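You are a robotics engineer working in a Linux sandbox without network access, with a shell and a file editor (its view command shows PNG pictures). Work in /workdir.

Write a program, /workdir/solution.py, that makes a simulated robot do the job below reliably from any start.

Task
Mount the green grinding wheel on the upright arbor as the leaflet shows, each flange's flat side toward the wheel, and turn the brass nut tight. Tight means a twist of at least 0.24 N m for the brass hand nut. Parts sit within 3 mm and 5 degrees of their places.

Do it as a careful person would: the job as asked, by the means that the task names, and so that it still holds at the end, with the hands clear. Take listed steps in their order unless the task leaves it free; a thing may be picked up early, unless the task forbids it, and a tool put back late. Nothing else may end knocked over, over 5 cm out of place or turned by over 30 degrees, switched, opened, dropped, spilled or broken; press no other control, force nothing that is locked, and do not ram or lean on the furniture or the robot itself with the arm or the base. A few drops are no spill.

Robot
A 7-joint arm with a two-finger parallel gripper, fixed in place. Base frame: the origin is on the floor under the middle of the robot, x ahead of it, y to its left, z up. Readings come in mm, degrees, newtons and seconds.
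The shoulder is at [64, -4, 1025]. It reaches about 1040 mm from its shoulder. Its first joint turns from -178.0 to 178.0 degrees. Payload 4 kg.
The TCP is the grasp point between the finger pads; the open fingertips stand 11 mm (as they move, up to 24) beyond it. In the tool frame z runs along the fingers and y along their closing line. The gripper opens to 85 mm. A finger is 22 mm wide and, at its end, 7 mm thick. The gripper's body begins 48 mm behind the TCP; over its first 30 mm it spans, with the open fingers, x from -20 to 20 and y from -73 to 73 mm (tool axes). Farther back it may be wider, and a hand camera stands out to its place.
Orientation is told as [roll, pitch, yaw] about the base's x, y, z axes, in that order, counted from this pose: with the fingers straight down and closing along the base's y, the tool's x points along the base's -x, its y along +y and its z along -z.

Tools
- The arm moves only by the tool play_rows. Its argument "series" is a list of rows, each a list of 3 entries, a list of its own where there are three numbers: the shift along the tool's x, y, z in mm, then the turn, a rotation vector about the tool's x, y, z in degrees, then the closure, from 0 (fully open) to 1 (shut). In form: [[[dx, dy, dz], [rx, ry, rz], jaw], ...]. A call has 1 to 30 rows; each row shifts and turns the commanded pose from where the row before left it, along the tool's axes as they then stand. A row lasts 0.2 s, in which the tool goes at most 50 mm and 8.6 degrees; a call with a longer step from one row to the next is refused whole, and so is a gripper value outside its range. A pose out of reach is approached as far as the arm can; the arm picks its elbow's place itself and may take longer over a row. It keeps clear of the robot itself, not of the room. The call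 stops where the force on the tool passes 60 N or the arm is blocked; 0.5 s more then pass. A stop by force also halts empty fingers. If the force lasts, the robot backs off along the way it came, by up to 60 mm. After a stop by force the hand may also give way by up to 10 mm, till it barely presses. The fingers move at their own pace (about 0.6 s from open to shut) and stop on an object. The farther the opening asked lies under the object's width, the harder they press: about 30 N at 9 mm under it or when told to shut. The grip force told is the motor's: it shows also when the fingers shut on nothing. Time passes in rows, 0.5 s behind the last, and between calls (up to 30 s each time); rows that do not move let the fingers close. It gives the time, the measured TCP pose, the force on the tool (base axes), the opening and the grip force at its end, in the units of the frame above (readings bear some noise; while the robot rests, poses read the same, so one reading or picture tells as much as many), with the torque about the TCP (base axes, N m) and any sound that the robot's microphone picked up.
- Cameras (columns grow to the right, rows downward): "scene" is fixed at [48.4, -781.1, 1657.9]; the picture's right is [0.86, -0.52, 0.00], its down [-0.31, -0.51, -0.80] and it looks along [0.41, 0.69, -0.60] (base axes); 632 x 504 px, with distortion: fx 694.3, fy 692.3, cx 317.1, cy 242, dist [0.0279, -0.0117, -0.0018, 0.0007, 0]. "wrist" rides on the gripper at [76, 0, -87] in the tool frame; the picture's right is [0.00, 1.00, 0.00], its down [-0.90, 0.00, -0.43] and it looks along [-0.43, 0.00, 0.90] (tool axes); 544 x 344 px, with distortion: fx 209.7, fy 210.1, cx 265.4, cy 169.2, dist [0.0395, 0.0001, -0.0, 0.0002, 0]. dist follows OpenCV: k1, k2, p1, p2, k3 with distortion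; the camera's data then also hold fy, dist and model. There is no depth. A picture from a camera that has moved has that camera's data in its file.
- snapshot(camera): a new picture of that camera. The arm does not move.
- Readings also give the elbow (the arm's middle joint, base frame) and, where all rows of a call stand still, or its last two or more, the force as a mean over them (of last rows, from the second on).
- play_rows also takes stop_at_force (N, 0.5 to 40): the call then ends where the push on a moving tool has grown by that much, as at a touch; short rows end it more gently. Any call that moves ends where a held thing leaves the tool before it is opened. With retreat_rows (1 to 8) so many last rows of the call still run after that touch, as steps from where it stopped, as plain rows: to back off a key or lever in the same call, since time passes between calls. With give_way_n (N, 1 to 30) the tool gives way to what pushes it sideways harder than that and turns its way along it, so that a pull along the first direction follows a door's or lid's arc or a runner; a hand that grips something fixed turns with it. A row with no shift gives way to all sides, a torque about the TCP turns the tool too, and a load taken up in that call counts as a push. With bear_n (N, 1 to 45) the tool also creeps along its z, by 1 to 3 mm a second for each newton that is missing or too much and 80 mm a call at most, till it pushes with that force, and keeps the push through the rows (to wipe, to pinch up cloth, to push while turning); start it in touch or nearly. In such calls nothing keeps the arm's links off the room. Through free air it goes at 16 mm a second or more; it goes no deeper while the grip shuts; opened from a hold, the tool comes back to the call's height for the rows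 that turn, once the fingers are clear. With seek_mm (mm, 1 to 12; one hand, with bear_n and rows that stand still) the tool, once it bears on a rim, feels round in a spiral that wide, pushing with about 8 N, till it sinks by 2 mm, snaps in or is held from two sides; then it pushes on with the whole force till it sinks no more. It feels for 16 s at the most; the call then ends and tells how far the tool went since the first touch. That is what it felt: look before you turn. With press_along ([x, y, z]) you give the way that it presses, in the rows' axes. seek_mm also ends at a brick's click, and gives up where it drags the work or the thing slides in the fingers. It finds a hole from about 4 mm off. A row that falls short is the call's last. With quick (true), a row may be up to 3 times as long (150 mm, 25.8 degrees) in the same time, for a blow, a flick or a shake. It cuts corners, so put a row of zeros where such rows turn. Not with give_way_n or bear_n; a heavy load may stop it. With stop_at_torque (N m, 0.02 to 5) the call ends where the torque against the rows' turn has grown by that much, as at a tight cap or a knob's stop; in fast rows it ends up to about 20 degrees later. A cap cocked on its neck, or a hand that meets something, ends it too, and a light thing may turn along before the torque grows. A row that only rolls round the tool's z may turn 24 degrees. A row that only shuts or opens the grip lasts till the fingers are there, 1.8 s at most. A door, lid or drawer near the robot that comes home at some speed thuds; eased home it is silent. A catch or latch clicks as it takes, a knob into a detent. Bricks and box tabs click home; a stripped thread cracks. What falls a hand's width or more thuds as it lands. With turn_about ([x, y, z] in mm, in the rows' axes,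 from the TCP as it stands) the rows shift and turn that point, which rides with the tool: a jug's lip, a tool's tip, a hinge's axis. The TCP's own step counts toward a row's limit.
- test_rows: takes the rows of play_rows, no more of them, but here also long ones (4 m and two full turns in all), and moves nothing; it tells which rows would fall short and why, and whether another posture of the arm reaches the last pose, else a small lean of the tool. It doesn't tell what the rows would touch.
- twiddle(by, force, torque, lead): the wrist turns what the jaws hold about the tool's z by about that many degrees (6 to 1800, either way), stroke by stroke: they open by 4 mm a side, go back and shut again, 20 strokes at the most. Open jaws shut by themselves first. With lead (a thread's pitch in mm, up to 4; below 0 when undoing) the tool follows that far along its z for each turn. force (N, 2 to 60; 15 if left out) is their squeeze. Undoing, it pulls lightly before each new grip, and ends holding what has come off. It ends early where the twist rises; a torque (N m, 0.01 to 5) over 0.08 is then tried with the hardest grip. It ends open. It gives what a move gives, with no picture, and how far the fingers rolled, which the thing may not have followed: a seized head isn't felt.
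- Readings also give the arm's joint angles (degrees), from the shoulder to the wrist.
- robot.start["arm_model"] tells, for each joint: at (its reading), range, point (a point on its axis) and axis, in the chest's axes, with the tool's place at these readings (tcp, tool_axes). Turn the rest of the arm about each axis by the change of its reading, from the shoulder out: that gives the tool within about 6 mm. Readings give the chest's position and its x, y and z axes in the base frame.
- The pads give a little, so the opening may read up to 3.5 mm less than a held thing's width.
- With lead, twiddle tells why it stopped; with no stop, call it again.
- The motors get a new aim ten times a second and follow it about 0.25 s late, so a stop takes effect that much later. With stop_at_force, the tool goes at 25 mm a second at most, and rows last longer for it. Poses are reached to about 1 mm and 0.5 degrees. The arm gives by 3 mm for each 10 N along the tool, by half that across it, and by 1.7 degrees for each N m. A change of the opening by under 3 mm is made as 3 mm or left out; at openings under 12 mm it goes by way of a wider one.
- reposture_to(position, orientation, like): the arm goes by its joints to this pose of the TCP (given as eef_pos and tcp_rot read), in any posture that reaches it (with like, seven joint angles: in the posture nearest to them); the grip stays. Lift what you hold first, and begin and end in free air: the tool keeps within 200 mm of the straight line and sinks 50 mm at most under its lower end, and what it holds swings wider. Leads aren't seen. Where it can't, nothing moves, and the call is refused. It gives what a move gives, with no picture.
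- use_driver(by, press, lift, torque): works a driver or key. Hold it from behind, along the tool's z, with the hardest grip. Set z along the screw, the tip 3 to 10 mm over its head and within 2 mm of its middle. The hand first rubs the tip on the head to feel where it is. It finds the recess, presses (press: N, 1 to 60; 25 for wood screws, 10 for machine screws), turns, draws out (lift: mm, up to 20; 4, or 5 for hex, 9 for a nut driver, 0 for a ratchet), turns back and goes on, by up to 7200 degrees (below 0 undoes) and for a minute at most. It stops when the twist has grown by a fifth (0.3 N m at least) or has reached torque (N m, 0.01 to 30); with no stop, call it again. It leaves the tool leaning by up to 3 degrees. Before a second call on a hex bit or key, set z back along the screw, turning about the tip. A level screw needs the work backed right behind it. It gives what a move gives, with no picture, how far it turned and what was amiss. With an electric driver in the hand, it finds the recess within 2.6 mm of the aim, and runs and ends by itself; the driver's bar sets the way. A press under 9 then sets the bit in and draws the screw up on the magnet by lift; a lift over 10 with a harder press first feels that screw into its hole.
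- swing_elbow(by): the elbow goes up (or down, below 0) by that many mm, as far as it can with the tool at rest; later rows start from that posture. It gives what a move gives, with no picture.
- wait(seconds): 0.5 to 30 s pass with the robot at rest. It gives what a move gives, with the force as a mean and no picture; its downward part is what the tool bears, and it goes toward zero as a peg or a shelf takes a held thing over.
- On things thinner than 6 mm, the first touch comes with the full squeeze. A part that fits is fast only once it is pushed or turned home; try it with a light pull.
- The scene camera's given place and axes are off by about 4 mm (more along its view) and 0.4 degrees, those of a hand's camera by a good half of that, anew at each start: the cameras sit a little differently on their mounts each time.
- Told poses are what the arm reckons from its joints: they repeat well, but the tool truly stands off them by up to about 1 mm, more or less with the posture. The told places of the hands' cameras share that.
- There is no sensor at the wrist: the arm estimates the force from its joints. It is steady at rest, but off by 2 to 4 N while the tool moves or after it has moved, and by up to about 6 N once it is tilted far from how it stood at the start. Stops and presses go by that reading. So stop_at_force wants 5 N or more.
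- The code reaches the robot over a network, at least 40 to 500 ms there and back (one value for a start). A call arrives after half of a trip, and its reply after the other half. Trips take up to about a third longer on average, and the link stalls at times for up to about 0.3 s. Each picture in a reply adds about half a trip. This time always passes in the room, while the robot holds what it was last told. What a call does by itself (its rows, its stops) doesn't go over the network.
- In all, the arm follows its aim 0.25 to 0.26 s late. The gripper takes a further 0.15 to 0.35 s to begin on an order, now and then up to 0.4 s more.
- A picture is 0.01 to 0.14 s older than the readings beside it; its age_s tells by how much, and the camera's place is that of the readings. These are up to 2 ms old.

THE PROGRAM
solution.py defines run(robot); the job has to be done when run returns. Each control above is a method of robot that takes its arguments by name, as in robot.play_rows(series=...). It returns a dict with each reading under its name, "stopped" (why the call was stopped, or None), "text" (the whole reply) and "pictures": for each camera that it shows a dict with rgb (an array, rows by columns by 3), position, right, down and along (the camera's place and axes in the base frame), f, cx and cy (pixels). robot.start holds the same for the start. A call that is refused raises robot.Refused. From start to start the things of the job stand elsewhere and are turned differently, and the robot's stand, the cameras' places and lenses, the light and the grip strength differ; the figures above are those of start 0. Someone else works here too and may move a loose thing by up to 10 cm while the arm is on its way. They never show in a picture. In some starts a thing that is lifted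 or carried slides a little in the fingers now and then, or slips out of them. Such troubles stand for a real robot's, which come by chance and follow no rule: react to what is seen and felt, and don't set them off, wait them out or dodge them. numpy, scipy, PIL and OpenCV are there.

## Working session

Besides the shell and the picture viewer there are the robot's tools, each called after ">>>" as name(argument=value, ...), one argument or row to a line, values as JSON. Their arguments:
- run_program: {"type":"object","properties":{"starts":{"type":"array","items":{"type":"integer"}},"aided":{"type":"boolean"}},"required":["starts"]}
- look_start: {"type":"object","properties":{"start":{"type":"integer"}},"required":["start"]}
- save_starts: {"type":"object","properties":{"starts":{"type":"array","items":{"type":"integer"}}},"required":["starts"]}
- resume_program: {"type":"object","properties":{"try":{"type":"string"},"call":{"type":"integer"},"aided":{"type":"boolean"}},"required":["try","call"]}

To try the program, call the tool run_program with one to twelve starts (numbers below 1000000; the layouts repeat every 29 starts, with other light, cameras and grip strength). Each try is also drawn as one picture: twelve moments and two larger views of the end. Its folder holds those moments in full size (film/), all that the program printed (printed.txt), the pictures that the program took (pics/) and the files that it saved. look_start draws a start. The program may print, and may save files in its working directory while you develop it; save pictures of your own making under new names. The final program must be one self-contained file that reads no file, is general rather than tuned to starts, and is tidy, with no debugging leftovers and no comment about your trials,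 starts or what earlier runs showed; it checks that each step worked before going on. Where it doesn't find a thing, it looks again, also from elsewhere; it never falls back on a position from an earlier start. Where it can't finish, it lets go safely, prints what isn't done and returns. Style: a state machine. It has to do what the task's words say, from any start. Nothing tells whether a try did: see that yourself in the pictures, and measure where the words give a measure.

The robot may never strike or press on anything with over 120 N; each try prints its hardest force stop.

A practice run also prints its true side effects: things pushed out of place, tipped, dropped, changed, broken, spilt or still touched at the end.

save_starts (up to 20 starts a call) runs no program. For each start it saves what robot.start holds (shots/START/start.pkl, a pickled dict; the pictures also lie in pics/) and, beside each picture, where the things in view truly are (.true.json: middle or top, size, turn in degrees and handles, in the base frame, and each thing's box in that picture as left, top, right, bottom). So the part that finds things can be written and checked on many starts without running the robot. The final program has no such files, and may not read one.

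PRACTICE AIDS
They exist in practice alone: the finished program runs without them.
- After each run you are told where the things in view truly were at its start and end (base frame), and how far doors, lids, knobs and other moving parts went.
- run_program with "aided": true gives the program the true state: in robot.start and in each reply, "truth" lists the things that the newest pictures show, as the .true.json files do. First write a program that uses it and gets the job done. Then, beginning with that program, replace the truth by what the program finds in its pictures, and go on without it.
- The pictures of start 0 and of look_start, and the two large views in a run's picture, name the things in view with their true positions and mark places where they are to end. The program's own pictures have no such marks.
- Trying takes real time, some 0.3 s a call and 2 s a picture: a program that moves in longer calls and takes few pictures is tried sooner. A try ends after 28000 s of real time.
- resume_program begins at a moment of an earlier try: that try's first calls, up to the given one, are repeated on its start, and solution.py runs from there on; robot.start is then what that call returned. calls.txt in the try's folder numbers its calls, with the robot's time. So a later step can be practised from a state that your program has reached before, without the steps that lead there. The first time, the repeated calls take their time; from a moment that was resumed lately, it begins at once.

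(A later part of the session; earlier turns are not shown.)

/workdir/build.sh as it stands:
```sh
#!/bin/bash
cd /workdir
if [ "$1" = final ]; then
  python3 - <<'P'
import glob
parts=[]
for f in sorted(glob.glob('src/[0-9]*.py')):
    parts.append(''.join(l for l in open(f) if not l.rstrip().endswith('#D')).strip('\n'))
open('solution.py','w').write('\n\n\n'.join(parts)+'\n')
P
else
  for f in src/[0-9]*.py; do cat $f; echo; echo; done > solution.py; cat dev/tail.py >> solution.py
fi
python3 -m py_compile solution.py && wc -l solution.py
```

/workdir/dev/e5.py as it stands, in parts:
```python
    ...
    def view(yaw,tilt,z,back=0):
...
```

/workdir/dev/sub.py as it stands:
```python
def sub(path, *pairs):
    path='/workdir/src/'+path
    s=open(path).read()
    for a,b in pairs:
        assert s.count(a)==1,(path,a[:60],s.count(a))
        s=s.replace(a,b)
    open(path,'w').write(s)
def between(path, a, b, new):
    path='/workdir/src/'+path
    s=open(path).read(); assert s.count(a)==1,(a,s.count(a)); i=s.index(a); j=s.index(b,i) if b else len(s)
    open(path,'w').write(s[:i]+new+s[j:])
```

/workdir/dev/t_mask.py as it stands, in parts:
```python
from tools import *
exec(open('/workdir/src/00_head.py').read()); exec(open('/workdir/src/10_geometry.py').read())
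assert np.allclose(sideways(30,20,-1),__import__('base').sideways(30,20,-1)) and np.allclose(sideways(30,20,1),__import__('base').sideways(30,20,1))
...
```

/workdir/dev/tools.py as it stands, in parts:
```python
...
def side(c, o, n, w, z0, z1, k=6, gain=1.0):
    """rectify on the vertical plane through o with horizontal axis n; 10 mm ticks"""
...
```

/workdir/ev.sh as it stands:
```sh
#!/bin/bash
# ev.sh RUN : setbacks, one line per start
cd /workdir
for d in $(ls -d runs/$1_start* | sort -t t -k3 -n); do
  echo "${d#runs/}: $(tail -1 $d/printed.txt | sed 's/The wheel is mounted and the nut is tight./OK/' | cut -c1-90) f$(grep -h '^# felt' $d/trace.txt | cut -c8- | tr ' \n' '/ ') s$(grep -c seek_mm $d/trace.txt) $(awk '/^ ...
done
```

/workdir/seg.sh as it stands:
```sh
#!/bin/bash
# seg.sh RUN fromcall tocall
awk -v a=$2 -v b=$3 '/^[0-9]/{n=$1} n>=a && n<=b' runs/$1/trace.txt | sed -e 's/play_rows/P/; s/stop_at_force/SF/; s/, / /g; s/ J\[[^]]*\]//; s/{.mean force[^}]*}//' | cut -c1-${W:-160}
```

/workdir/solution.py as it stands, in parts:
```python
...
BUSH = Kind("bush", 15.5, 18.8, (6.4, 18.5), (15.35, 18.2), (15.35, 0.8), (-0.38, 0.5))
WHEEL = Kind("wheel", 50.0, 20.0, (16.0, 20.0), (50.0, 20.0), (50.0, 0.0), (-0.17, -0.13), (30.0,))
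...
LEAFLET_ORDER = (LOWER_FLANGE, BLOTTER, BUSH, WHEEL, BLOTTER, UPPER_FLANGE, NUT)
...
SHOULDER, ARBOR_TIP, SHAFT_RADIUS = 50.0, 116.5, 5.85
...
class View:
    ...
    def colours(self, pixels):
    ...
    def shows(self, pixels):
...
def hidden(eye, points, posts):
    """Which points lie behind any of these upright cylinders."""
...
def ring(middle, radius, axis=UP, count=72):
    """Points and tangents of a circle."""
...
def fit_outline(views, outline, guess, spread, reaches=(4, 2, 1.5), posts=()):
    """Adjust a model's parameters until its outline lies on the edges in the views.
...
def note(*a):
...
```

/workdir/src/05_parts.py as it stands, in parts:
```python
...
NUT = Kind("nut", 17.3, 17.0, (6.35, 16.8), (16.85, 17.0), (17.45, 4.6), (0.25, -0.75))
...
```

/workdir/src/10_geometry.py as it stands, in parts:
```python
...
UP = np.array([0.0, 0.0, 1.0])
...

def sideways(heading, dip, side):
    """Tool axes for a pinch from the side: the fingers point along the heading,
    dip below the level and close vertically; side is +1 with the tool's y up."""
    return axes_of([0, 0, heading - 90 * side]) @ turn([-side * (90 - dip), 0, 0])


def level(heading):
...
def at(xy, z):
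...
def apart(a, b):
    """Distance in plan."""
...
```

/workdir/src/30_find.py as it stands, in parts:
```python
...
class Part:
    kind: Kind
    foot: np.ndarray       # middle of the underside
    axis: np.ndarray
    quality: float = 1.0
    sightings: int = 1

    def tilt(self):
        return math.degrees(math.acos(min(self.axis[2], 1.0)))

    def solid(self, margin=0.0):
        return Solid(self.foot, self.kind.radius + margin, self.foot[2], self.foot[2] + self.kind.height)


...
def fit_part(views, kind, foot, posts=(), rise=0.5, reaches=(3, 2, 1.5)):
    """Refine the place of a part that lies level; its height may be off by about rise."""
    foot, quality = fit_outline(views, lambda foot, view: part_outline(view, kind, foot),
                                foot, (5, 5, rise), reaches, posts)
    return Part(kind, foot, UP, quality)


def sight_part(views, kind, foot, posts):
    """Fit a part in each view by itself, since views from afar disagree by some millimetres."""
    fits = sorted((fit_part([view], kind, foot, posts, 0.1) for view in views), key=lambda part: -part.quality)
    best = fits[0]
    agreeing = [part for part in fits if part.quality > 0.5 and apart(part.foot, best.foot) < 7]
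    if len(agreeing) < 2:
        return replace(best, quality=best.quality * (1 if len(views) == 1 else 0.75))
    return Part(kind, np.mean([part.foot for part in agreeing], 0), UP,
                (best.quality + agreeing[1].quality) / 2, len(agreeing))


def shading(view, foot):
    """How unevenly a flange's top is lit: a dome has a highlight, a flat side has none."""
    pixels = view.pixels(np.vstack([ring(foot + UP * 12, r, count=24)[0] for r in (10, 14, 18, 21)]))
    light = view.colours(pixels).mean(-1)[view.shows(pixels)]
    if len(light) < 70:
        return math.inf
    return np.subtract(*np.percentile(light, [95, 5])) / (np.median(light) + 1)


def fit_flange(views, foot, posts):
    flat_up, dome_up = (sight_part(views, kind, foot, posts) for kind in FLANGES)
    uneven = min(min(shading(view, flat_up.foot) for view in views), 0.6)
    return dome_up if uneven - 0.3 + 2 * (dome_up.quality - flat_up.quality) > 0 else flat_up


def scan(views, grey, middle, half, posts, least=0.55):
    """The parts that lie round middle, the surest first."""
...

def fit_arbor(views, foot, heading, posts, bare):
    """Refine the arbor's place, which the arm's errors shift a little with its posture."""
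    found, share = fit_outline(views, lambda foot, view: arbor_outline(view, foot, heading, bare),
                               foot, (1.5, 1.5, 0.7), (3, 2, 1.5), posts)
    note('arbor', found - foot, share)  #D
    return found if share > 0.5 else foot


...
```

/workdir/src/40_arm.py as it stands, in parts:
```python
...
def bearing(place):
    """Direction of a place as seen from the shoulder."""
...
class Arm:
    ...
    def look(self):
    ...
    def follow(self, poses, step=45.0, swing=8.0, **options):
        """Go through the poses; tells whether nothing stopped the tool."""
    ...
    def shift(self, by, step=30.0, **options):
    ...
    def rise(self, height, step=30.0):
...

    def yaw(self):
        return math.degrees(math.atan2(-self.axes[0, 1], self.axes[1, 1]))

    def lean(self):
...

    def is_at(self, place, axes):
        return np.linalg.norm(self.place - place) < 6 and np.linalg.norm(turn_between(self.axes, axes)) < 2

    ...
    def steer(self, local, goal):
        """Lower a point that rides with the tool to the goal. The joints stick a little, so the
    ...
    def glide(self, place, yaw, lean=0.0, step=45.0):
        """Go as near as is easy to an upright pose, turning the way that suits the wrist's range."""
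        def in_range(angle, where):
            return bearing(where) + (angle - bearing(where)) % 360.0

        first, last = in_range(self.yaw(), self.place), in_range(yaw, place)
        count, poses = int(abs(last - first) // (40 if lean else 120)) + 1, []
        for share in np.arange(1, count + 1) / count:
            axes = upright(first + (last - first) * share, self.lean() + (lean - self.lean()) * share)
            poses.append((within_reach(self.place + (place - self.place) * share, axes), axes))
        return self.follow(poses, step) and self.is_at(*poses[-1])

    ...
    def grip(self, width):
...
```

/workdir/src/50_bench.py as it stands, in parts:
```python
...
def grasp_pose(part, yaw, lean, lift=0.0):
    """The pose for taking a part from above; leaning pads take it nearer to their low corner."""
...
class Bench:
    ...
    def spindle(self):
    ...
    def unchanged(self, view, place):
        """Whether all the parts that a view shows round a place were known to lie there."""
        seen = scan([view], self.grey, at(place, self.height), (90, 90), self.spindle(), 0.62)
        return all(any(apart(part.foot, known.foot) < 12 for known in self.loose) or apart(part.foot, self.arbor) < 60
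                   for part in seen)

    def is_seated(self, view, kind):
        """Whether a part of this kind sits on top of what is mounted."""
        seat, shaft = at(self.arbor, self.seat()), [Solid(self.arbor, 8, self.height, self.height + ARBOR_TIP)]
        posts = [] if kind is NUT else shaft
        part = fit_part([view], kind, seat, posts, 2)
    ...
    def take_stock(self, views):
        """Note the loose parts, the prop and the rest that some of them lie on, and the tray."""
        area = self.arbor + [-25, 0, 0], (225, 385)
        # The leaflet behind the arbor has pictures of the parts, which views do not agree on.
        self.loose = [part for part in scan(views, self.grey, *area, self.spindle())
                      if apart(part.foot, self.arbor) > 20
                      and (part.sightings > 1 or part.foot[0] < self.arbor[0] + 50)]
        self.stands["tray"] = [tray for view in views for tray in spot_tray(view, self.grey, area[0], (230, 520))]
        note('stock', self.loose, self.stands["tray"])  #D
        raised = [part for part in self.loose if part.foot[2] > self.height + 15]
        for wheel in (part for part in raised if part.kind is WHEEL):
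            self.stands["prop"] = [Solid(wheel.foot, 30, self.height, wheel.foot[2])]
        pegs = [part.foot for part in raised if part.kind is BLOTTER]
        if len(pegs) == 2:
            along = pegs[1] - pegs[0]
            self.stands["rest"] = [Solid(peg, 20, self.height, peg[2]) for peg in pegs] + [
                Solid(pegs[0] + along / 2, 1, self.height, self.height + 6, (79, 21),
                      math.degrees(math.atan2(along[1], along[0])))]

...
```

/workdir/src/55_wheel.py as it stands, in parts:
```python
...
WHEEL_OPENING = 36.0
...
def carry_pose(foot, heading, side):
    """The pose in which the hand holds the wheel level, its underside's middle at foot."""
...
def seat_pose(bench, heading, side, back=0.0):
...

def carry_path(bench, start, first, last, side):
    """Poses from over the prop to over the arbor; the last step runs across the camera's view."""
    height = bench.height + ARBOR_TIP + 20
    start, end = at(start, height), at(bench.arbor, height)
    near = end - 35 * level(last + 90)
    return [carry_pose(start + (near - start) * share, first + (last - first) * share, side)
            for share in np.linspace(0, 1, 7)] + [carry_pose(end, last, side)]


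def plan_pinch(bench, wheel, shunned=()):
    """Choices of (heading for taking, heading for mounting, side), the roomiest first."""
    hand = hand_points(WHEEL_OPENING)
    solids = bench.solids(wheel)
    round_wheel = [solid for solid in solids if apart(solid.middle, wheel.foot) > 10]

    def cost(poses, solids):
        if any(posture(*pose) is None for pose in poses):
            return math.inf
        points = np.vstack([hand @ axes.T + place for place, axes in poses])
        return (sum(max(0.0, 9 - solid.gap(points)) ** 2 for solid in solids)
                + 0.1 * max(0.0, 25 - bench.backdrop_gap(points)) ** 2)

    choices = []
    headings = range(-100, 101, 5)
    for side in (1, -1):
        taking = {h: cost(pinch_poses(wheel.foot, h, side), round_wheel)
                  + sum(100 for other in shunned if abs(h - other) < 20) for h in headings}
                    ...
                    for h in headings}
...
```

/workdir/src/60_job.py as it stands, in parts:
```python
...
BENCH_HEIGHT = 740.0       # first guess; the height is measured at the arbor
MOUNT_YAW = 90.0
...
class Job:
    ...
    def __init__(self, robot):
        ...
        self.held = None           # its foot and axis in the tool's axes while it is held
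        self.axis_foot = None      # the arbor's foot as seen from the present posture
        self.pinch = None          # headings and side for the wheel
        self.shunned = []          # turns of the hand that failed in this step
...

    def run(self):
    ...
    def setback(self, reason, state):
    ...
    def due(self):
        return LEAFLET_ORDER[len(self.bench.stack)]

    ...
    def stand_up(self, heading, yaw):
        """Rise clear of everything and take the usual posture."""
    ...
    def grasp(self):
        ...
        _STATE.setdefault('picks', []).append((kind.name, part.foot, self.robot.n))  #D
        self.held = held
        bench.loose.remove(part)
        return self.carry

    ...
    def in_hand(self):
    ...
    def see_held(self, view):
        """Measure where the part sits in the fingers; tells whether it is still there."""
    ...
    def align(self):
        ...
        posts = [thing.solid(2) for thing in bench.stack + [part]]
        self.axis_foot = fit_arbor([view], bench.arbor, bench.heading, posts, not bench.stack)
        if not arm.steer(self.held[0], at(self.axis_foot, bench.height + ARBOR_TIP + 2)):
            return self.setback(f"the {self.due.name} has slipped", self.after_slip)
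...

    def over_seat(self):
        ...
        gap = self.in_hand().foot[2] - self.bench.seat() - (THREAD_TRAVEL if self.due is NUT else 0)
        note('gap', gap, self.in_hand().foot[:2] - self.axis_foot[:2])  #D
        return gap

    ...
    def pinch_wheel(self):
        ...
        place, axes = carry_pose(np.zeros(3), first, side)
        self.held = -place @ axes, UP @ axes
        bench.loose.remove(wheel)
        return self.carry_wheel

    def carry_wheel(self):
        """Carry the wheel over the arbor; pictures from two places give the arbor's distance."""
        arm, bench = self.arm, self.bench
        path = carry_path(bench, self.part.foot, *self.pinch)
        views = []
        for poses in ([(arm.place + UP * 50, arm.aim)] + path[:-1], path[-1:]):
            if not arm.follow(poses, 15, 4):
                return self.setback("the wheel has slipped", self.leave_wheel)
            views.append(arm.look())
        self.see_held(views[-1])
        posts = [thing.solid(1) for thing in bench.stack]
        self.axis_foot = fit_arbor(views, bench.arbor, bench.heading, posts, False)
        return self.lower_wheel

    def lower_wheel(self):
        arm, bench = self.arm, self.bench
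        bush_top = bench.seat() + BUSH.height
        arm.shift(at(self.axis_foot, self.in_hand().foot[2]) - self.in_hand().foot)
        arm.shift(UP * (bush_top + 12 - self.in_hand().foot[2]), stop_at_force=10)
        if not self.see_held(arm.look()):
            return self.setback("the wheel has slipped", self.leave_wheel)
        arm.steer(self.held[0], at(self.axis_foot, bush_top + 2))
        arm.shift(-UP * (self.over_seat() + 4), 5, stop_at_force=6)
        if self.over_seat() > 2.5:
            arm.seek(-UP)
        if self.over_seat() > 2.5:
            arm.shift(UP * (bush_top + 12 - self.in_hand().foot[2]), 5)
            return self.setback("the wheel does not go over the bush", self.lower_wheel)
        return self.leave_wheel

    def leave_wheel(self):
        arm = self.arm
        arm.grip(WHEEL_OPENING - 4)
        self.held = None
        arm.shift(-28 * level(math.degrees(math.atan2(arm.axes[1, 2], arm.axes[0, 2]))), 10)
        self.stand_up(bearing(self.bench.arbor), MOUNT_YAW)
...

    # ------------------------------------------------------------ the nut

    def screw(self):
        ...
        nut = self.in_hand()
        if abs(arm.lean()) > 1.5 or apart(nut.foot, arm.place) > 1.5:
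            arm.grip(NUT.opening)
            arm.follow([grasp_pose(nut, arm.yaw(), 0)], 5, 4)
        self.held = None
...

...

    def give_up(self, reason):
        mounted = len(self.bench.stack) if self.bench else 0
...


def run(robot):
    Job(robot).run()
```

View /workdir/pics/t24.png

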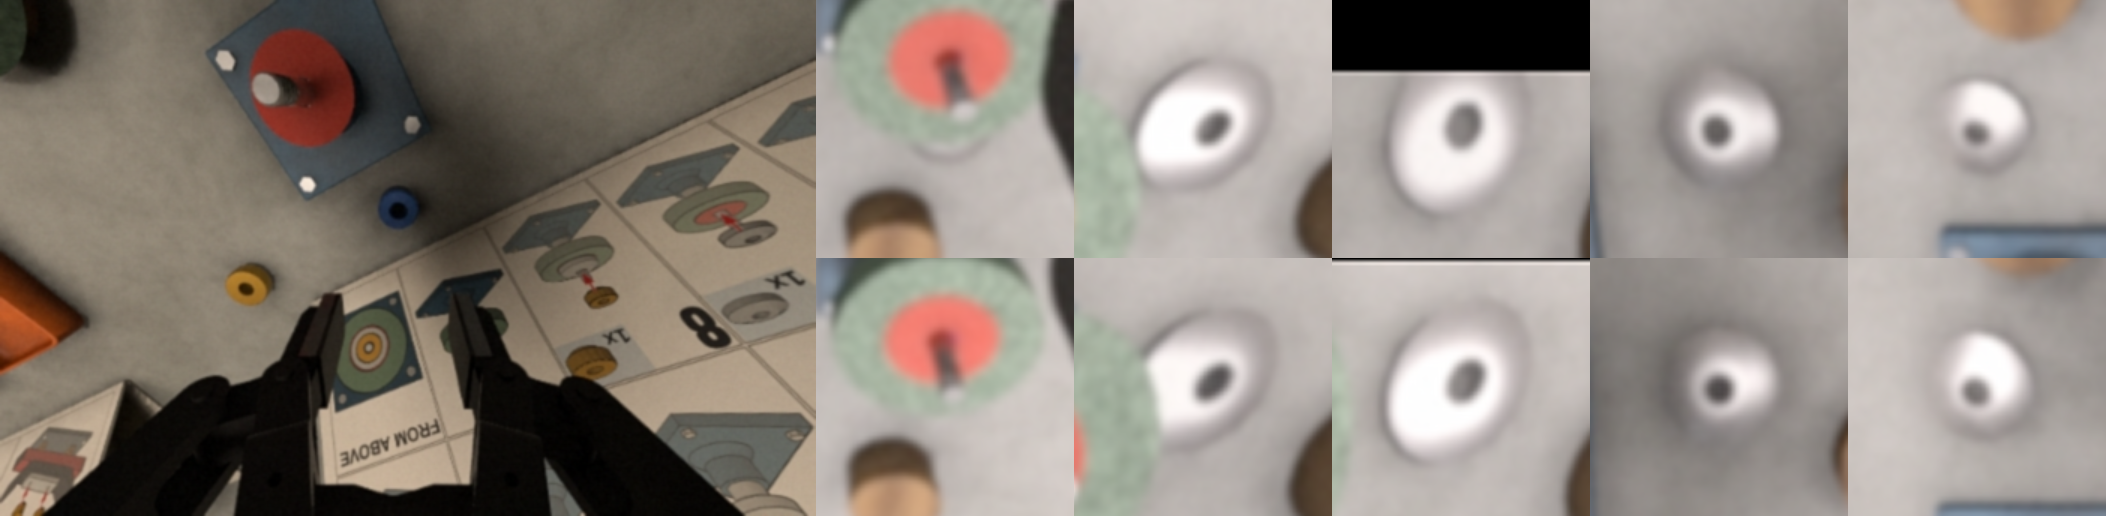

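```bash
cd /workdir/dev; python3 - <<'E'
from sub import *
sub('30_find.py',
("    sightings: int = 1\n","    views: tuple = ()      # those that agree on it\n"),
("    return Part(kind, foot, UP, quality)\n","    return Part(kind, foot, UP, quality, tuple(views))\n"),
("(best.quality + agreeing[1].quality) / 2, len(agreeing))","(best.quality + agreeing[1].quality) / 2, tuple(part.views[0] for part in agreeing))"),
("def shading(view, foot):","def shading(view, foot, posts):"),
("""    pixels = view.pixels(np.vstack([ring(foot + UP * 12, r, count=24)[0] for r in (10, 14, 18, 21)]))
    light = view.colours(pixels).mean(-1)[view.shows(pixels)]
""","""    points = np.vstack([ring(foot + UP * 12, radius, count=24)[0] for radius in (10, 14, 18, 21)])
    pixels = view.pixels(points)
    light = view.colours(pixels).mean(-1)[view.shows(pixels) & ~hidden(view.place, points, posts)]
"""),
("min(min(shading(view, flat_up.foot) for view in views), 0.6)","min(min(shading(view, flat_up.foot, posts) for view in flat_up.views + dome_up.views), 0.6)"),
)
sub('50_bench.py',
("""        seen = scan([view], self.grey, at(place, self.height), (90, 90), self.spindle(), 0.62)
        return all(any(apart(part.foot, known.foot) < 12 for known in self.loose) or apart(part.foot, self.arbor) < 60
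                   for part in seen)
""","""        seen = scan([view], self.grey, at(place, self.height), (90, 90), self.spindle(), 0.62)
        return all(any(apart(part.foot, known.foot) < 12 for known in self.loose)
                   for part in seen if apart(part.foot, self.arbor) > 60 and self.is_real(part))

    def is_real(self, part):
        \"\"\"The leaflet behind the arbor has pictures of the parts, which views do not agree on.\"\"\"
        return len(part.views) > 1 or part.foot[0] < self.arbor[0] + 50
"""),
("""        # The leaflet behind the arbor has pictures of the parts, which views do not agree on.
""",""),
("""                      if apart(part.foot, self.arbor) > 20
                      and (part.sightings > 1 or part.foot[0] < self.arbor[0] + 50)]
""","""                      if apart(part.foot, self.arbor) > 20 and self.is_real(part)]
"""))
between('55_wheel.py','def carry_path','def plan_pinch','''def carry_path(bench, start, first, last, side):
    """Poses from over the prop to over the arbor."""
    height = bench.height + ARBOR_TIP + 20
    start, end = at(start, height), at(bench.arbor, height)
    return [carry_pose(start + (end - start) * share, first + (last - first) * share, side)
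            for share in np.linspace(0, 1, 7)]


''')
between('60_job.py','    def carry_wheel','    def leave_wheel','''    def carry_wheel(self):
        arm = self.arm
        path = [(arm.place + UP * 50, arm.aim)] + carry_path(self.bench, self.part.foot, *self.pinch)
        free = arm.follow(path, 15, 4)
        if not self.see_held(arm.look()):
            return self.setback("the wheel has slipped", self.leave_wheel)
        if not free:
            self.shunned.append(self.pinch[0])
            self.put_back()
            return self.setback("something is in the wheel's way", self.leave_wheel)
        return self.lower_wheel

    def lower_wheel(self):
        """Lower the wheel round the shaft; where it lands on the bush, try a little to the side."""
        arm, bench = self.arm, self.bench
        seated, axes = seat_pose(bench, *self.pinch[1:])
        over_bush = seated[2] + BUSH.height

        def hover(aim, height):
            return at(aim - axes @ self.held[0], over_bush + height), axes

        arm.follow([hover(bench.arbor, arm.place[2] - over_bush), hover(bench.arbor, 12)], 20, 4, stop_at_force=10)
        if not self.see_held(arm.look()):
            return self.setback("the wheel has slipped", self.leave_wheel)
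        for attempt in range(12):
            aim = bench.arbor + 1.3 * math.sqrt(attempt) * level(self.pinch[1] + 137.5 * (attempt - 1))
            arm.steer(self.held[0], at(aim, self.in_hand().foot[2] + over_bush + 3 - arm.place[2]))
            arm.shift(UP * (seated[2] - 4 - arm.place[2]), 5, stop_at_force=8)
            note('wheel gap', arm.place[2] - seated[2])  #D
            if arm.place[2] < seated[2] + 4 or arm.width < 15:
                return self.leave_wheel
            arm.follow([(at(arm.place, over_bush + 12), axes)], 8, 2)
        return self.setback("the wheel does not go over the bush", self.lower_wheel)

''')
between('60_job.py','    def give_up','def run(robot)','''    def put_back(self):
        """Set the held part down where it was taken."""
        arm, bench = self.arm, self.bench
        place, axes = self.taken_at
        arm.rise(bench.cruise)
        if self.due is WHEEL:
            arm.follow([(at(place, bench.cruise), axes)], 15, 4)
        else:
            arm.glide(at(place, bench.cruise), yaw_of(axes), lean_of(axes), 30)
        arm.follow([(place + UP * 30, axes), (place, axes)], 10, stop_at_force=8)

    def let_go(self):
        """Open the hand where nothing can fall, and draw it back."""
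        arm = self.arm
        if self.held is not None and arm.width > 15:
            self.put_back()
        if abs(arm.axes[2, 2]) < 0.5:
            self.back_off()
        else:
            arm.grip(max(arm.width, self.due.opening if self.bench else 0))
        arm.rise(BENCH_HEIGHT + 300)

    def give_up(self, reason):
        try:
            self.let_go()
        except self.robot.Refused:
            print("The hand could not be drawn back.")
        mounted = len(self.bench.stack) if self.bench else 0
        print(f"Stopped: {reason}. Not mounted: {', '.join(kind.name for kind in LEAFLET_ORDER[mounted:])}."
              " The nut is not tight.")


''')
between('60_job.py','    def leave_wheel','    # ------------------------------------------------------------ the nut','''    def back_off(self):
        """Open the pinch and draw the fingers back from the wheel's rim."""
        arm = self.arm
        arm.grip(WHEEL_OPENING - 4)
        self.held = None
        arm.shift(-28 * level(math.degrees(math.atan2(arm.axes[1, 2], arm.axes[0, 2]))), 10)

    def leave_wheel(self):
        self.back_off()
        self.stand_up(bearing(self.bench.arbor), MOUNT_YAW)
        return self.inspect

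''')
sub('60_job.py',
("        self.axis_foot = None      # the arbor's foot as seen from the present posture\n","        self.taken_at = None       # the tool's pose when it was gripped\n"),
("        self.held = held\n","        self.held, self.taken_at = held, (arm.place, arm.aim)\n"),
("        self.held = -place @ axes, UP @ axes\n","        self.held, self.taken_at = (-place @ axes, UP @ axes), (arm.place, arm.aim)\n"),
("        self.axis_foot = fit_arbor([view], bench.arbor, bench.heading, posts, not bench.stack)\n        if not arm.steer(self.held[0], at(self.axis_foot, bench.height + ARBOR_TIP + 2)):",
 "        arbor = fit_arbor(view, bench.arbor, bench.heading, posts, not bench.stack)\n        if not arm.steer(self.held[0], at(arbor, bench.height + ARBOR_TIP + 2)):"),
("self.in_hand().foot[:2] - self.axis_foot[:2])","self.in_hand().foot[:2] - self.bench.arbor[:2])"),
("abs(arm.lean()) > 1.5","abs(lean_of(arm.axes)) > 1.5"),
("grasp_pose(nut, arm.yaw(), 0)","grasp_pose(nut, yaw_of(arm.axes), 0)"),
)
sub('30_find.py',("def fit_arbor(views, foot","def fit_arbor(view, foot"),("    found, share = fit_outline(views, lambda foot, view: arbor_outline","    found, share = fit_outline([view], lambda foot, view: arbor_outline"))
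between('40_arm.py','    def yaw(self):','    def is_at','')
sub('40_arm.py',
("        first, last = in_range(self.yaw(), self.place), in_range(yaw, place)\n","        first, last = in_range(yaw_of(self.axes), self.place), in_range(yaw, place)\n        leaning = lean_of(self.axes)\n"),
("self.lean() + (lean - self.lean()) * share","leaning + (lean - leaning) * share"))
sub('10_geometry.py',("def sideways(heading",'''def yaw_of(axes):
    return math.degrees(math.atan2(-axes[0, 1], axes[1, 1]))


def lean_of(axes):
    return math.degrees(math.asin(axes[2, 0]))


def sideways(heading'''))
E
cd ..; ./build.sh; grep -n "sightings\|axis_foot\|\.yaw()\|\.lean()" solution.py; python3 -m pyflakes solution.py 2>&1 | head
```

```text
1417 solution.py
python3.13: No module named pyflakes
```

```bash
cd /workdir/dev; python3 - <<'E'
from sub import *
sub('60_job.py',("        return LEAFLET_ORDER[len(self.bench.stack)]","        return (LEAFLET_ORDER + (NUT,))[len(self.bench.stack)]"))
E
cd ..; ./build.sh
```

```text
1417 solution.py
```

>>> run_program(
  starts=[34,38,39,40,41,42,43,44,45,46,47,48],
  aided=true,
)

```text
start 34: the program ran to its end; ended at 632 s after 241 calls; force stops 0; side effects: none; picture: runs/020_start34/film.png
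truly, at the start (base frame, mm): wheel flange middle [547.0, 259.0, 746.0], turned -111.0 degrees; paper blotter middle [532.0, 120.0, 758.0], turned -97.0 degrees; reducing bush middle [558.0, -139.0, 749.0], turned -174.0 degrees; green grinding wheel middle [692.0, -59.0, 780.0], turned -91.0 degrees; paper blotter middle [522.0, 31.0, 758.0], turned -97.0 degrees; wheel flange middle [678.0, 348.0, 747.0], turned -85.0 degrees; brass hand nut middle [553.0, -54.0, 748.0], turned 34.0 degrees; blotter rest middle [527.0, 76.0, 751.0], turned -97.0 degrees; round wooden prop middle [692.0, -59.0, 755.0], turned -91.0 degrees
truly, at the end (base frame, mm): paper blotter middle [685.0, 81.0, 824.0], turned -90.0 degrees; green grinding wheel middle [686.0, 80.0, 814.0], turned -94.0 degrees; wheel flange middle [685.0, 80.0, 831.0], turned -106.0 degrees; brass hand nut middle [685.0, 80.0, 846.0], turned 23.0 degrees; blotter rest middle [527.0, 76.0, 751.0], turned -97.0 degrees; round wooden prop middle [693.0, -60.0, 755.0], turned -91.0 degrees
The wheel is mounted and the nut is tight.

start 38: the program ran to its end; ended at 640 s after 236 calls; force stops 0; side effects: none; picture: runs/020_start38/film.png
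truly, at the start (base frame, mm): wheel flange middle [635.0, 428.0, 746.0], turned -107.0 degrees; paper blotter middle [457.0, 331.0, 758.0], turned -82.0 degrees; reducing bush middle [668.0, 10.0, 749.0], turned 137.0 degrees; green grinding wheel middle [613.0, 110.0, 780.0], turned -103.0 degrees; paper blotter middle [469.0, 241.0, 758.0], turned -82.0 degrees; wheel flange middle [463.0, 478.0, 747.0], turned 102.0 degrees; brass hand nut middle [493.0, 119.0, 748.0], turned -40.0 degrees; blotter rest middle [463.0, 286.0, 751.0], turned -82.0 degrees
truly, at the end (base frame, mm): paper blotter middle [635.0, 230.0, 824.0], turned -92.0 degrees; green grinding wheel middle [635.0, 230.0, 814.0], turned -118.0 degrees; wheel flange middle [635.0, 230.0, 831.0], turned -137.0 degrees; brass hand nut middle [635.0, 230.0, 846.0], turned -67.0 degrees; blotter rest middle [463.0, 286.0, 751.0], turned -82.0 degrees; round wooden prop middle [614.0, 110.0, 755.0], turned -103.0 degrees
The wheel is mounted and the nut is tight.

start 39: the program ran to its end; ended at 638 s after 212 calls; force stops 0; side effects: none; picture: runs/020_start39/film.png
truly, at the start (base frame, mm): wheel flange middle [484.0, 186.0, 746.0], turned -85.0 degrees; paper blotter middle [468.0, 63.0, 758.0], turned -75.0 degrees; reducing bush middle [586.0, -187.0, 749.0], turned 15.0 degrees; green grinding wheel middle [452.0, -148.0, 780.0], turned -119.0 degrees; paper blotter middle [492.0, -24.0, 758.0], turned -75.0 degrees; wheel flange middle [597.0, 165.0, 747.0], turned -145.0 degrees; brass hand nut middle [574.0, -70.0, 748.0], turned -98.0 degrees; round wooden prop middle [452.0, -148.0, 755.0], turned -119.0 degrees; blotter rest middle [480.0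, 20.0, 751.0], turned -75.0 degrees
truly, at the end (base frame, mm): paper blotter middle [585.0, 30.0, 824.0], turned 79.0 degrees; green grinding wheel middle [585.0, 30.0, 814.0], turned -105.0 degrees; wheel flange middle [585.0, 30.0, 831.0], turned 3.0 degrees; brass hand nut middle [585.0, 30.0, 846.0], turned -96.0 degrees; blotter rest middle [480.0, 20.0, 751.0], turned -75.0 degrees; round wooden prop middle [452.0, -148.0, 755.0], turned -119.0 degrees
The wheel is mounted and the nut is tight.

start 40: the program ran to its end; ended at 781 s after 300 calls; force stops 0; side effects: none; picture: runs/020_start40/film.png
truly, at the start (base frame, mm): wheel flange middle [684.0, 332.0, 746.0], turned -61.0 degrees; paper blotter middle [563.0, 222.0, 758.0], turned -87.0 degrees; reducing bush middle [752.0, -49.0, 749.0], turned 172.0 degrees; green grinding wheel middle [641.0, 1.0, 780.0], turned -87.0 degrees; paper blotter middle [568.0, 132.0, 758.0], turned -87.0 degrees; wheel flange middle [643.0, 423.0, 747.0], turned 146.0 degrees; brass hand nut middle [657.0, 131.0, 748.0], turned 124.0 degrees; blotter rest middle [565.0, 177.0, 751.0], turned -87.0 degrees
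truly, at the end (base frame, mm): paper blotter middle [735.0, 129.0, 824.0], turned -88.0 degrees; green grinding wheel middle [735.0, 129.0, 814.0], turned -88.0 degrees; wheel flange middle [735.0, 129.0, 831.0], turned 6.0 degrees; brass hand nut middle [735.0, 130.0, 846.0], turned -170.0 degrees; blotter rest middle [565.0, 177.0, 751.0], turned -87.0 degrees; round wooden prop middle [642.0, 2.0, 755.0], turned -87.0 degrees
The wheel is mounted and the nut is tight.

start 41: the program ran to its end; ended at 602 s after 222 calls; force stops 0; side effects: none; picture: runs/020_start41/film.png
truly, at the start (base frame, mm): wheel flange middle [618.0, 363.0, 746.0], turned -103.0 degrees; paper blotter middle [575.0, 198.0, 758.0], turned -105.0 degrees; reducing bush middle [687.0, -33.0, 749.0], turned 60.0 degrees; green grinding wheel middle [577.0, -20.0, 780.0], turned -78.0 degrees; paper blotter middle [552.0, 111.0, 758.0], turned -105.0 degrees; wheel flange middle [661.0, 282.0, 747.0], turned -108.0 degrees; brass hand nut middle [780.0, 24.0, 748.0], turned -66.0 degrees; clamp plate middle [575.0, -375.0, 744.0], turned -90.0 degrees; round wooden prop middle [577.0, -20.0, 755.0], turned -78.0 degrees
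truly, at the end (base frame, mm): paper blotter middle [735.0, 129.0, 824.0], turned -88.0 degrees; green grinding wheel middle [735.0, 129.0, 814.0], turned -84.0 degrees; wheel flange middle [735.0, 129.0, 831.0], turned 162.0 degrees; brass hand nut middle [735.0, 130.0, 846.0], turned -111.0 degrees; blotter rest middle [563.0, 154.0, 751.0], turned -105.0 degrees; round wooden prop middle [577.0, -20.0, 755.0], turned -78.0 degrees
The wheel is mounted and the nut is tight.

start 42: the program ran to its end; ended at 538 s after 194 calls; force stops 0; side effects: none; picture: runs/020_start42/film.png
truly, at the start (base frame, mm): wheel flange middle [475.0, 318.0, 746.0], turned -80.0 degrees; paper blotter middle [503.0, 203.0, 758.0], turned -100.0 degrees; reducing bush middle [646.0, 26.0, 749.0], turned -151.0 degrees; green grinding wheel middle [527.0, -20.0, 780.0], turned -91.0 degrees; paper blotter middle [488.0, 115.0, 758.0], turned -100.0 degrees; wheel flange middle [616.0, 288.0, 747.0], turned -152.0 degrees; brass hand nut middle [436.0, -8.0, 748.0], turned 159.0 degrees; orange scrap tray middle [570.0, -225.0, 755.0], turned 0.0 degrees; round wooden prop middle [527.0, -20.0, 755.0], turned -91.0 degrees; clamp plate middle [475.0, -375.0, 744.0], turned -90.0 degrees; cracked bag bracket middle [690.0, -425.0, 765.0], turned -90.0 degrees; blotter rest middle [495.0, 159.0, 751.0], turned -100.0 degrees
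truly, at the end (base frame, mm): paper blotter middle [635.0, 130.0, 824.0], turned -96.0 degrees; green grinding wheel middle [636.0, 130.0, 814.0], turned -91.0 degrees; wheel flange middle [635.0, 130.0, 831.0], turned -166.0 degrees; brass hand nut middle [635.0, 130.0, 846.0], turned 146.0 degrees; blotter rest middle [495.0, 159.0, 751.0], turned -100.0 degrees; round wooden prop middle [527.0, -20.0, 755.0], turned -91.0 degrees; arbor leaflet middle [858.0, 76.0, 873.0], turned -89.0 degrees
The wheel is mounted and the nut is tight.

start 43: the program ran to its end; ended at 545 s after 191 calls; force stops 0; side effects: none; picture: runs/020_start43/film.png
truly, at the start (base frame, mm): wheel flange middle [599.0, 315.0, 746.0], turned -74.0 degrees; paper blotter middle [542.0, 71.0, 758.0], turned -114.0 degrees; reducing bush middle [621.0, -34.0, 749.0], turned -98.0 degrees; green grinding wheel middle [681.0, -121.0, 780.0], turned -98.0 degrees; paper blotter middle [506.0, -11.0, 758.0], turned -114.0 degrees; wheel flange middle [628.0, 199.0, 747.0], turned 89.0 degrees; brass hand nut middle [499.0, 275.0, 748.0], turned -67.0 degrees
truly, at the end (base frame, mm): paper blotter middle [686.0, 80.0, 824.0], turned -93.0 degrees; green grinding wheel middle [686.0, 80.0, 814.0], turned -98.0 degrees; wheel flange middle [685.0, 80.0, 831.0], turned 82.0 degrees; brass hand nut middle [685.0, 80.0, 846.0], turned -110.0 degrees; blotter rest middle [524.0, 30.0, 751.0], turned -114.0 degrees; round wooden prop middle [681.0, -122.0, 755.0], turned -98.0 degrees; arbor leaflet middle [903.0, 155.0, 873.0], turned -79.0 degrees
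The wheel is mounted and the nut is tight.

start 44: the program ran to its end; ended at 632 s after 196 calls; force stops 0; side effects: none; picture: runs/020_start44/film.png
truly, at the start (base frame, mm): wheel flange middle [525.0, 327.0, 746.0], turned -113.0 degrees; paper blotter middle [443.0, 95.0, 758.0], turned -86.0 degrees; reducing bush middle [432.0, -75.0, 749.0], turned -22.0 degrees; green grinding wheel middle [558.0, -137.0, 780.0], turned -116.0 degrees; paper blotter middle [449.0, 5.0, 758.0], turned -86.0 degrees; wheel flange middle [508.0, 197.0, 747.0], turned -124.0 degrees; brass hand nut middle [677.0, 75.0, 748.0], turned 5.0 degrees; round wooden prop middle [558.0, -137.0, 755.0], turned -116.0 degrees; orange scrap tray middle [520.0, -325.0, 755.0], turned 0.0 degrees; blotter rest middle [446.0, 50.0, 751.0], turned -86.0 degrees; clamp plate middle [425.0, -475.0, 744.0], turned -90.0 degrees
truly, at the end (base frame, mm): paper blotter middle [585.0, 30.0, 824.0], turned -86.0 degrees; green grinding wheel middle [585.0, 30.0, 814.0], turned -97.0 degrees; wheel flange middle [585.0, 30.0, 831.0], turned -135.0 degrees; brass hand nut middle [585.0, 30.0, 846.0], turned 75.0 degrees; blotter rest middle [446.0, 50.0, 751.0], turned -86.0 degrees; round wooden prop middle [558.0, -137.0, 755.0], turned -116.0 degrees
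The wheel is mounted and the nut is tight.

start 45: the program ran to its end; ended at 594 s after 207 calls; force stops 0; side effects: none; picture: runs/020_start45/film.png
truly, at the start (base frame, mm): wheel flange middle [594.0, 448.0, 746.0], turned -77.0 degrees; paper blotter middle [524.0, 325.0, 758.0], turned -84.0 degrees; reducing bush middle [546.0, -68.0, 749.0], turned 126.0 degrees; green grinding wheel middle [567.0, 29.0, 780.0], turned -88.0 degrees; paper blotter middle [533.0, 235.0, 758.0], turned -84.0 degrees; wheel flange middle [680.0, 318.0, 747.0], turned -130.0 degrees; brass hand nut middle [470.0, 112.0, 748.0], turned -3.0 degrees; blotter rest middle [529.0, 280.0, 751.0], turned -84.0 degrees
truly, at the end (base frame, mm): paper blotter middle [685.0, 180.0, 824.0], turned -89.0 degrees; green grinding wheel middle [686.0, 180.0, 814.0], turned -74.0 degrees; wheel flange middle [685.0, 180.0, 831.0], turned -143.0 degrees; brass hand nut middle [685.0, 180.0, 846.0], turned 145.0 degrees; blotter rest middle [529.0, 280.0, 751.0], turned -84.0 degrees; round wooden prop middle [568.0, 27.0, 755.0], turned -88.0 degrees; arbor leaflet middle [858.0, 200.0, 873.0], turned -96.0 degrees
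The wheel is mounted and the nut is tight.

start 46: the program ran to its end; ended at 577 s after 192 calls; force stops 0; side effects: none; picture: runs/020_start46/film.png
truly, at the start (base frame, mm): wheel flange middle [684.0, 270.0, 746.0], turned -107.0 degrees; paper blotter middle [550.0, 76.0, 758.0], turned -85.0 degrees; reducing bush middle [488.0, -166.0, 749.0], turned 108.0 degrees; green grinding wheel middle [598.0, -122.0, 780.0], turned -90.0 degrees; paper blotter middle [557.0, -13.0, 758.0], turned -85.0 degrees; wheel flange middle [550.0, 242.0, 747.0], turned 4.0 degrees; brass hand nut middle [670.0, -29.0, 748.0], turned 25.0 degrees; round wooden prop middle [598.0, -122.0, 755.0], turned -90.0 degrees; orange scrap tray middle [620.0, -275.0, 755.0], turned 0.0 degrees; clamp plate middle [525.0, -425.0, 744.0], turned -90.0 degrees; blotter rest middle [554.0, 32.0, 751.0], turned -85.0 degrees
truly, at the end (base frame, mm): paper blotter middle [685.0, 80.0, 824.0], turned -88.0 degrees; green grinding wheel middle [686.0, 79.0, 814.0], turned -90.0 degrees; wheel flange middle [685.0, 80.0, 831.0], turned -9.0 degrees; brass hand nut middle [685.0, 80.0, 846.0], turned 17.0 degrees; blotter rest middle [554.0, 32.0, 751.0], turned -85.0 degrees; round wooden prop middle [598.0, -122.0, 755.0], turned -90.0 degrees; arbor leaflet middle [884.0, -18.0, 873.0], turned -83.0 degrees
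The wheel is mounted and the nut is tight.

start 47: the program ran to its end; ended at 556 s after 202 calls; force stops 0; side effects: none; picture: runs/020_start47/film.png
truly, at the start (base frame, mm): wheel flange middle [520.0, 454.0, 746.0], turned -77.0 degrees; paper blotter middle [607.0, 324.0, 758.0], turned -103.0 degrees; reducing bush middle [610.0, 146.0, 749.0], turned 159.0 degrees; green grinding wheel middle [596.0, 2.0, 780.0], turned -95.0 degrees; paper blotter middle [586.0, 236.0, 758.0], turned -103.0 degrees; wheel flange middle [676.0, 435.0, 747.0], turned -130.0 degrees; brass hand nut middle [694.0, 74.0, 748.0], turned 169.0 degrees
truly, at the end (base frame, mm): paper blotter middle [685.0, 230.0, 824.0], turned -88.0 degrees; green grinding wheel middle [685.0, 230.0, 814.0], turned 14.0 degrees; wheel flange middle [685.0, 230.0, 831.0], turned 135.0 degrees; brass hand nut middle [685.0, 230.0, 846.0], turned 150.0 degrees; blotter rest middle [596.0, 280.0, 751.0], turned -103.0 degrees; round wooden prop middle [596.0, 2.0, 755.0], turned -95.0 degrees; arbor leaflet middle [912.0, 220.0, 873.0], turned -89.0 degrees
The wheel is mounted and the nut is tight.

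start 48: the program ran to its end; ended at 546 s after 193 calls; force stops 0; side effects: none; picture: runs/020_start48/film.png
truly, at the start (base frame, mm): wheel flange middle [610.0, 353.0, 746.0], turned -108.0 degrees; paper blotter middle [624.0, 210.0, 758.0], turned -88.0 degrees; reducing bush middle [618.0, -113.0, 749.0], turned -78.0 degrees; green grinding wheel middle [655.0, -20.0, 780.0], turned -97.0 degrees; paper blotter middle [627.0, 120.0, 758.0], turned -88.0 degrees; wheel flange middle [712.0, 260.0, 747.0], turned 153.0 degrees; brass hand nut middle [507.0, 130.0, 748.0], turned -19.0 degrees; round wooden prop middle [655.0, -20.0, 755.0], turned -97.0 degrees; blotter rest middle [626.0, 165.0, 751.0], turned -88.0 degrees
truly, at the end (base frame, mm): paper blotter middle [735.0, 130.0, 824.0], turned -95.0 degrees; green grinding wheel middle [736.0, 130.0, 814.0], turned -93.0 degrees; wheel flange middle [735.0, 130.0, 831.0], turned 145.0 degrees; brass hand nut middle [735.0, 130.0, 846.0], turned -44.0 degrees; blotter rest middle [626.0, 165.0, 751.0], turned -88.0 degrees; round wooden prop middle [655.0, -20.0, 755.0], turned -97.0 degrees; arbor leaflet middle [974.0, 89.0, 873.0], turned -82.0 degrees
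The wheel is mounted and the nut is tight.
```

```bash
cd /workdir; W=420 ./ev.sh 020; for d in runs/020_start*; do echo -n "$(grep -h 'wheel gap' $d/trace.txt | cut -c13- | tr '\n' ' ')| "; done
```

```text
020_start34: OK f2/4  s1 [138 upper flange has slipped][143 upper flange is not on the arbor][179 nut has slipped][184 nut is not on the arbor]
020_start38: OK f4/4  s0 [162 upper flange has been moved]
020_start39: OK f2/4  s0 [29 lower flange has been moved]
020_start40: OK f5/4  s0 [70 bush has been moved][89 bush has slipped][93 bush is not on the arbor][174 upper flange has slipped][179 upper flange is not on the arbor][197 upper flange has slipped][201 upper flange is not on the arbor][218 upper flange has slipped][223 upper flange is not on the arbor]
020_start41: OK f4/4  s0 [146 upper flange has been moved]
020_start42: OK f5/4  s0 
020_start43: OK f4/4  s0 
020_start44: OK f5/4  s0 
020_start45: OK f2/4  s0 [152 nut has been moved]
020_start46: OK f5/4  s0 
020_start47: OK f5/4  s0 
020_start48: OK f3/4  s1 
-0.71 | 15.07 17.77 15.37 17.77 18.07 -1.13 | -2.05 | -0.85 | 14.50 17.70 -0.90 | -1.49 | -1.84 | -0.71 | -1.76 | -1.54 | -0.92 | -0.63 | 
```

View /workdir/runs/020_start34/film.png

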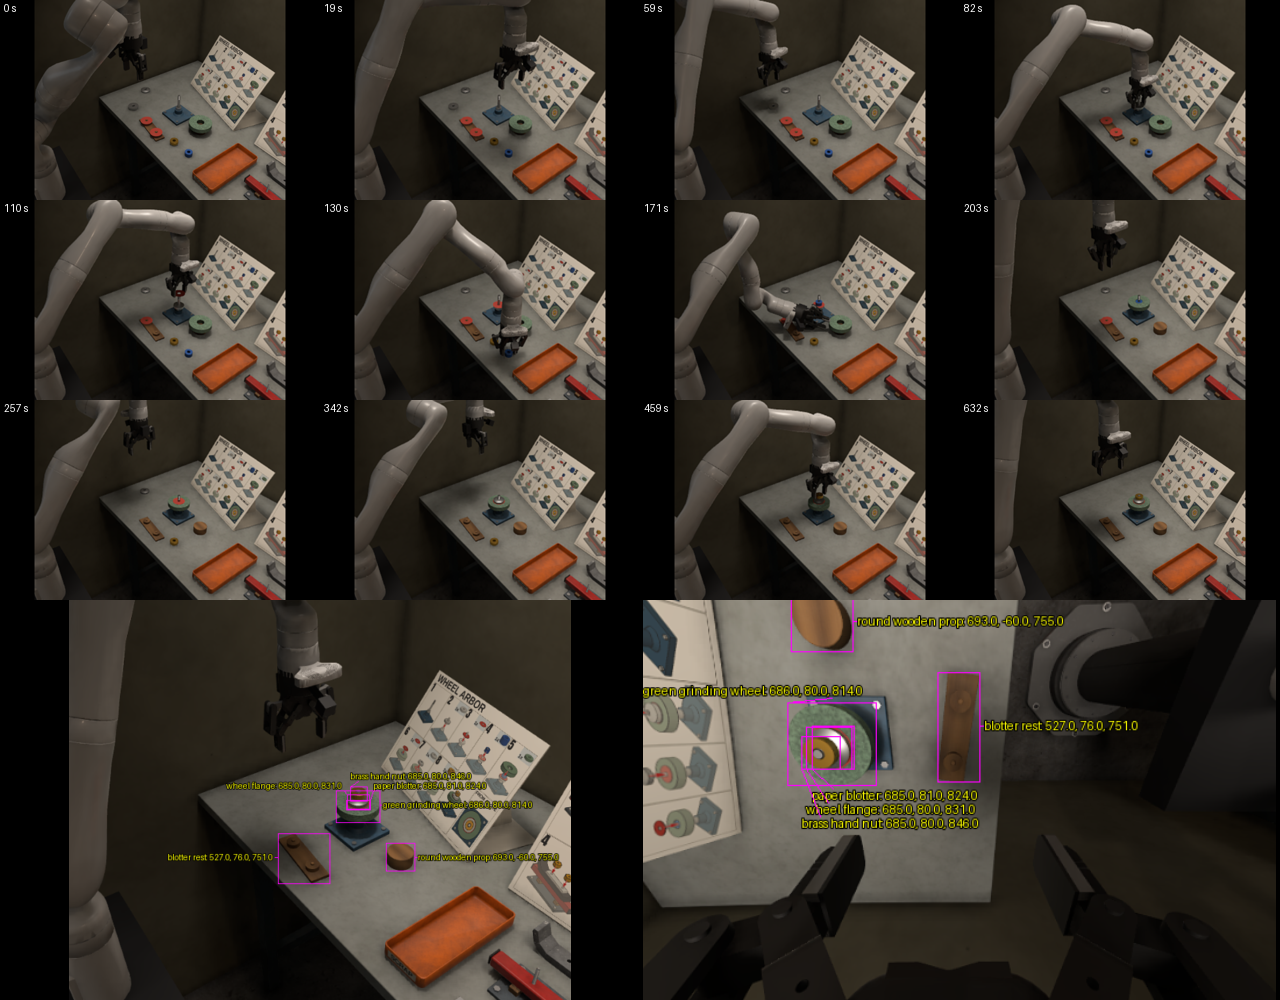

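```bash
cd /workdir; for r in 38 41; do awk '/STATE lower_wheel/{f=1} /STATE leave_wheel/{f=0} f' runs/020_start$r/trace.txt | grep -B1 -E "wheel gap|truth" | grep -v "^--\|snap" | sed -e 's/play_rows/P/; s/stop_at_force/SF/; s/, / /g; s/ J\[.*//' | cut -c1-140; done; W=150 ./seg.sh 020_start40 166 240 | grep -A3 -E "g[1-4][0-9]\.|truth" | grep -v "snap\|^--\|STATE\|tint\|seated" | cut -c1-260 | head -40
```

```text
    truth green grinding wheel [638.0 229.0 846.0] tilt 1
102 P 6 {'SF': 8} t207.9 p[592.8 267.2 830.4] r[-90.1 -0.3 49.9] F[-2.3 -0.8 -4.3] w20.0 g41.3
# wheel gap 15.07
108 P 6 {'SF': 8} t214.0 p[594.9 265.8 833.1] r[-90.2 0.0 50.1] F[-0.7 0.6 -1.7] w20.0 g40.5
# wheel gap 17.77
114 P 5 {'SF': 8} t220.2 p[592.9 267.8 830.7] r[-89.9 0.1 49.6] F[-2.1 -0.9 -5.9] w20.0 g41.2
# wheel gap 15.37
120 P 6 {'SF': 8} t226.3 p[592.6 264.9 833.1] r[-90.4 -0.1 50.2] F[-0.3 1.4 -0.9] w20.0 g40.5
# wheel gap 17.77
126 P 6 {'SF': 8} t232.6 p[596.1 266.8 833.4] r[-89.9 0.3 50.1] F[0.2 -1.0 -1.9] w20.0 g40.7
# wheel gap 18.07
132 P 6 {'SF': 8} t239.3 p[592.0 267.9 814.2] r[-90.3 -0.2 50.1] F[-0.2 -2.8 1.6] w20.0 g41.1
# wheel gap -1.13
    truth green grinding wheel [736.0 129.0 844.0] tilt 1
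104 P 6 {'SF': 8} t211.2 p[682.9 110.2 829.6] r[90.2 0.0 -69.7] F[-1.3 1.7 -3.5] w20.1 g44.8
# wheel gap 14.50
110 P 6 {'SF': 8} t216.8 p[685.5 110.3 832.8] r[90.7 0.1 -70.2] F[0.4 1.0 0.8] w20.1 g45.3
# wheel gap 17.70
116 P 6 {'SF': 8} t222.7 p[681.5 109.9 814.2] r[90.1 -0.2 -70.2] F[0.9 1.1 3.5] w20.1 g44.8
# wheel gap -0.90
    truth paper blotter [735.0 129.0 824.0] tilt 0
173 P 2  t338.3 p[643.8 422.9 763.8] r[0.1 2.9 151.8] F[-1.9 -1.3 1.9] w49.6 g30.5 
174 P 8  t339.8 p[632.6 415.8 843.3] r[0.2 2.9 151.8] F[-1.9 -1.9 1.2] w40.3 g0.1 {'stopped': 'stopped in row 5: the held thing left the tool; the com
# SETBACK the upper flange has slipped
    truth wheel flange [635.0 418.0 747.0] tilt 0
178 P 7  t345.9 p[734.8 130.3 906.3] r[0.0 -0.1 140.0] F[-0.4 -1.7 0.2] w85.1 g0.0 
195 P 2  t391.6 p[634.9 417.8 763.6] r[0.0 0.1 127.7] F[-0.8 -1.4 1.1] w48.4 g34.4 
196 P 8  t393.8 p[618.2 405.1 907.0] r[0.0 0.1 127.7] F[-0.4 -1.3 -1.4] w48.4 g34.7 
197 P 10  t396.6 p[734.8 130.4 907.4] r[-0.1 -0.1 90.1] F[-0.9 -2.2 0.7] w38.1 g0.1 {'stopped': 'stopped in row 10: the held thing left the tool; the 
# SETBACK the upper flange has slipped
    truth wheel flange [843.0 114.0 747.0] tilt 0
200 P 7  t399.8 p[735.4 129.3 907.6] r[0.0 -0.1 140.2] F[-0.4 -1.4 -0.2] w85.1 g0.0 
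217 P 2  t443.6 p[840.2 114.3 763.8] r[-0.1 14.9 172.2] F[0.1 -2.8 2.0] w48.7 g28.8 
218 P 8  t445.0 p[831.6 112.8 835.3] r[-0.1 14.9 172.2] F[-0.8 -0.4 0.6] w40.3 g0.0 {'stopped': 'stopped in row 5: the held thing left the tool; the c
# SETBACK the upper flange has slipped
    truth wheel flange [840.0 114.0 747.0] tilt 0
222 P 7  t451.0 p[734.5 131.1 906.3] r[0.3 -0.1 140.1] F[0.0 -1.7 0.9] w85.1 g0.0 
239 P 2  t495.8 p[838.5 113.9 764.4] r[0.1 14.9 172.6] F[-0.3 -2.8 1.1] w48.4 g34.6 
240 P 8  t497.9 p[822.3 111.4 906.4] r[0.1 14.8 172.6] F[-0.8 -0.8 -1.3] w48.4 g34.7 
```

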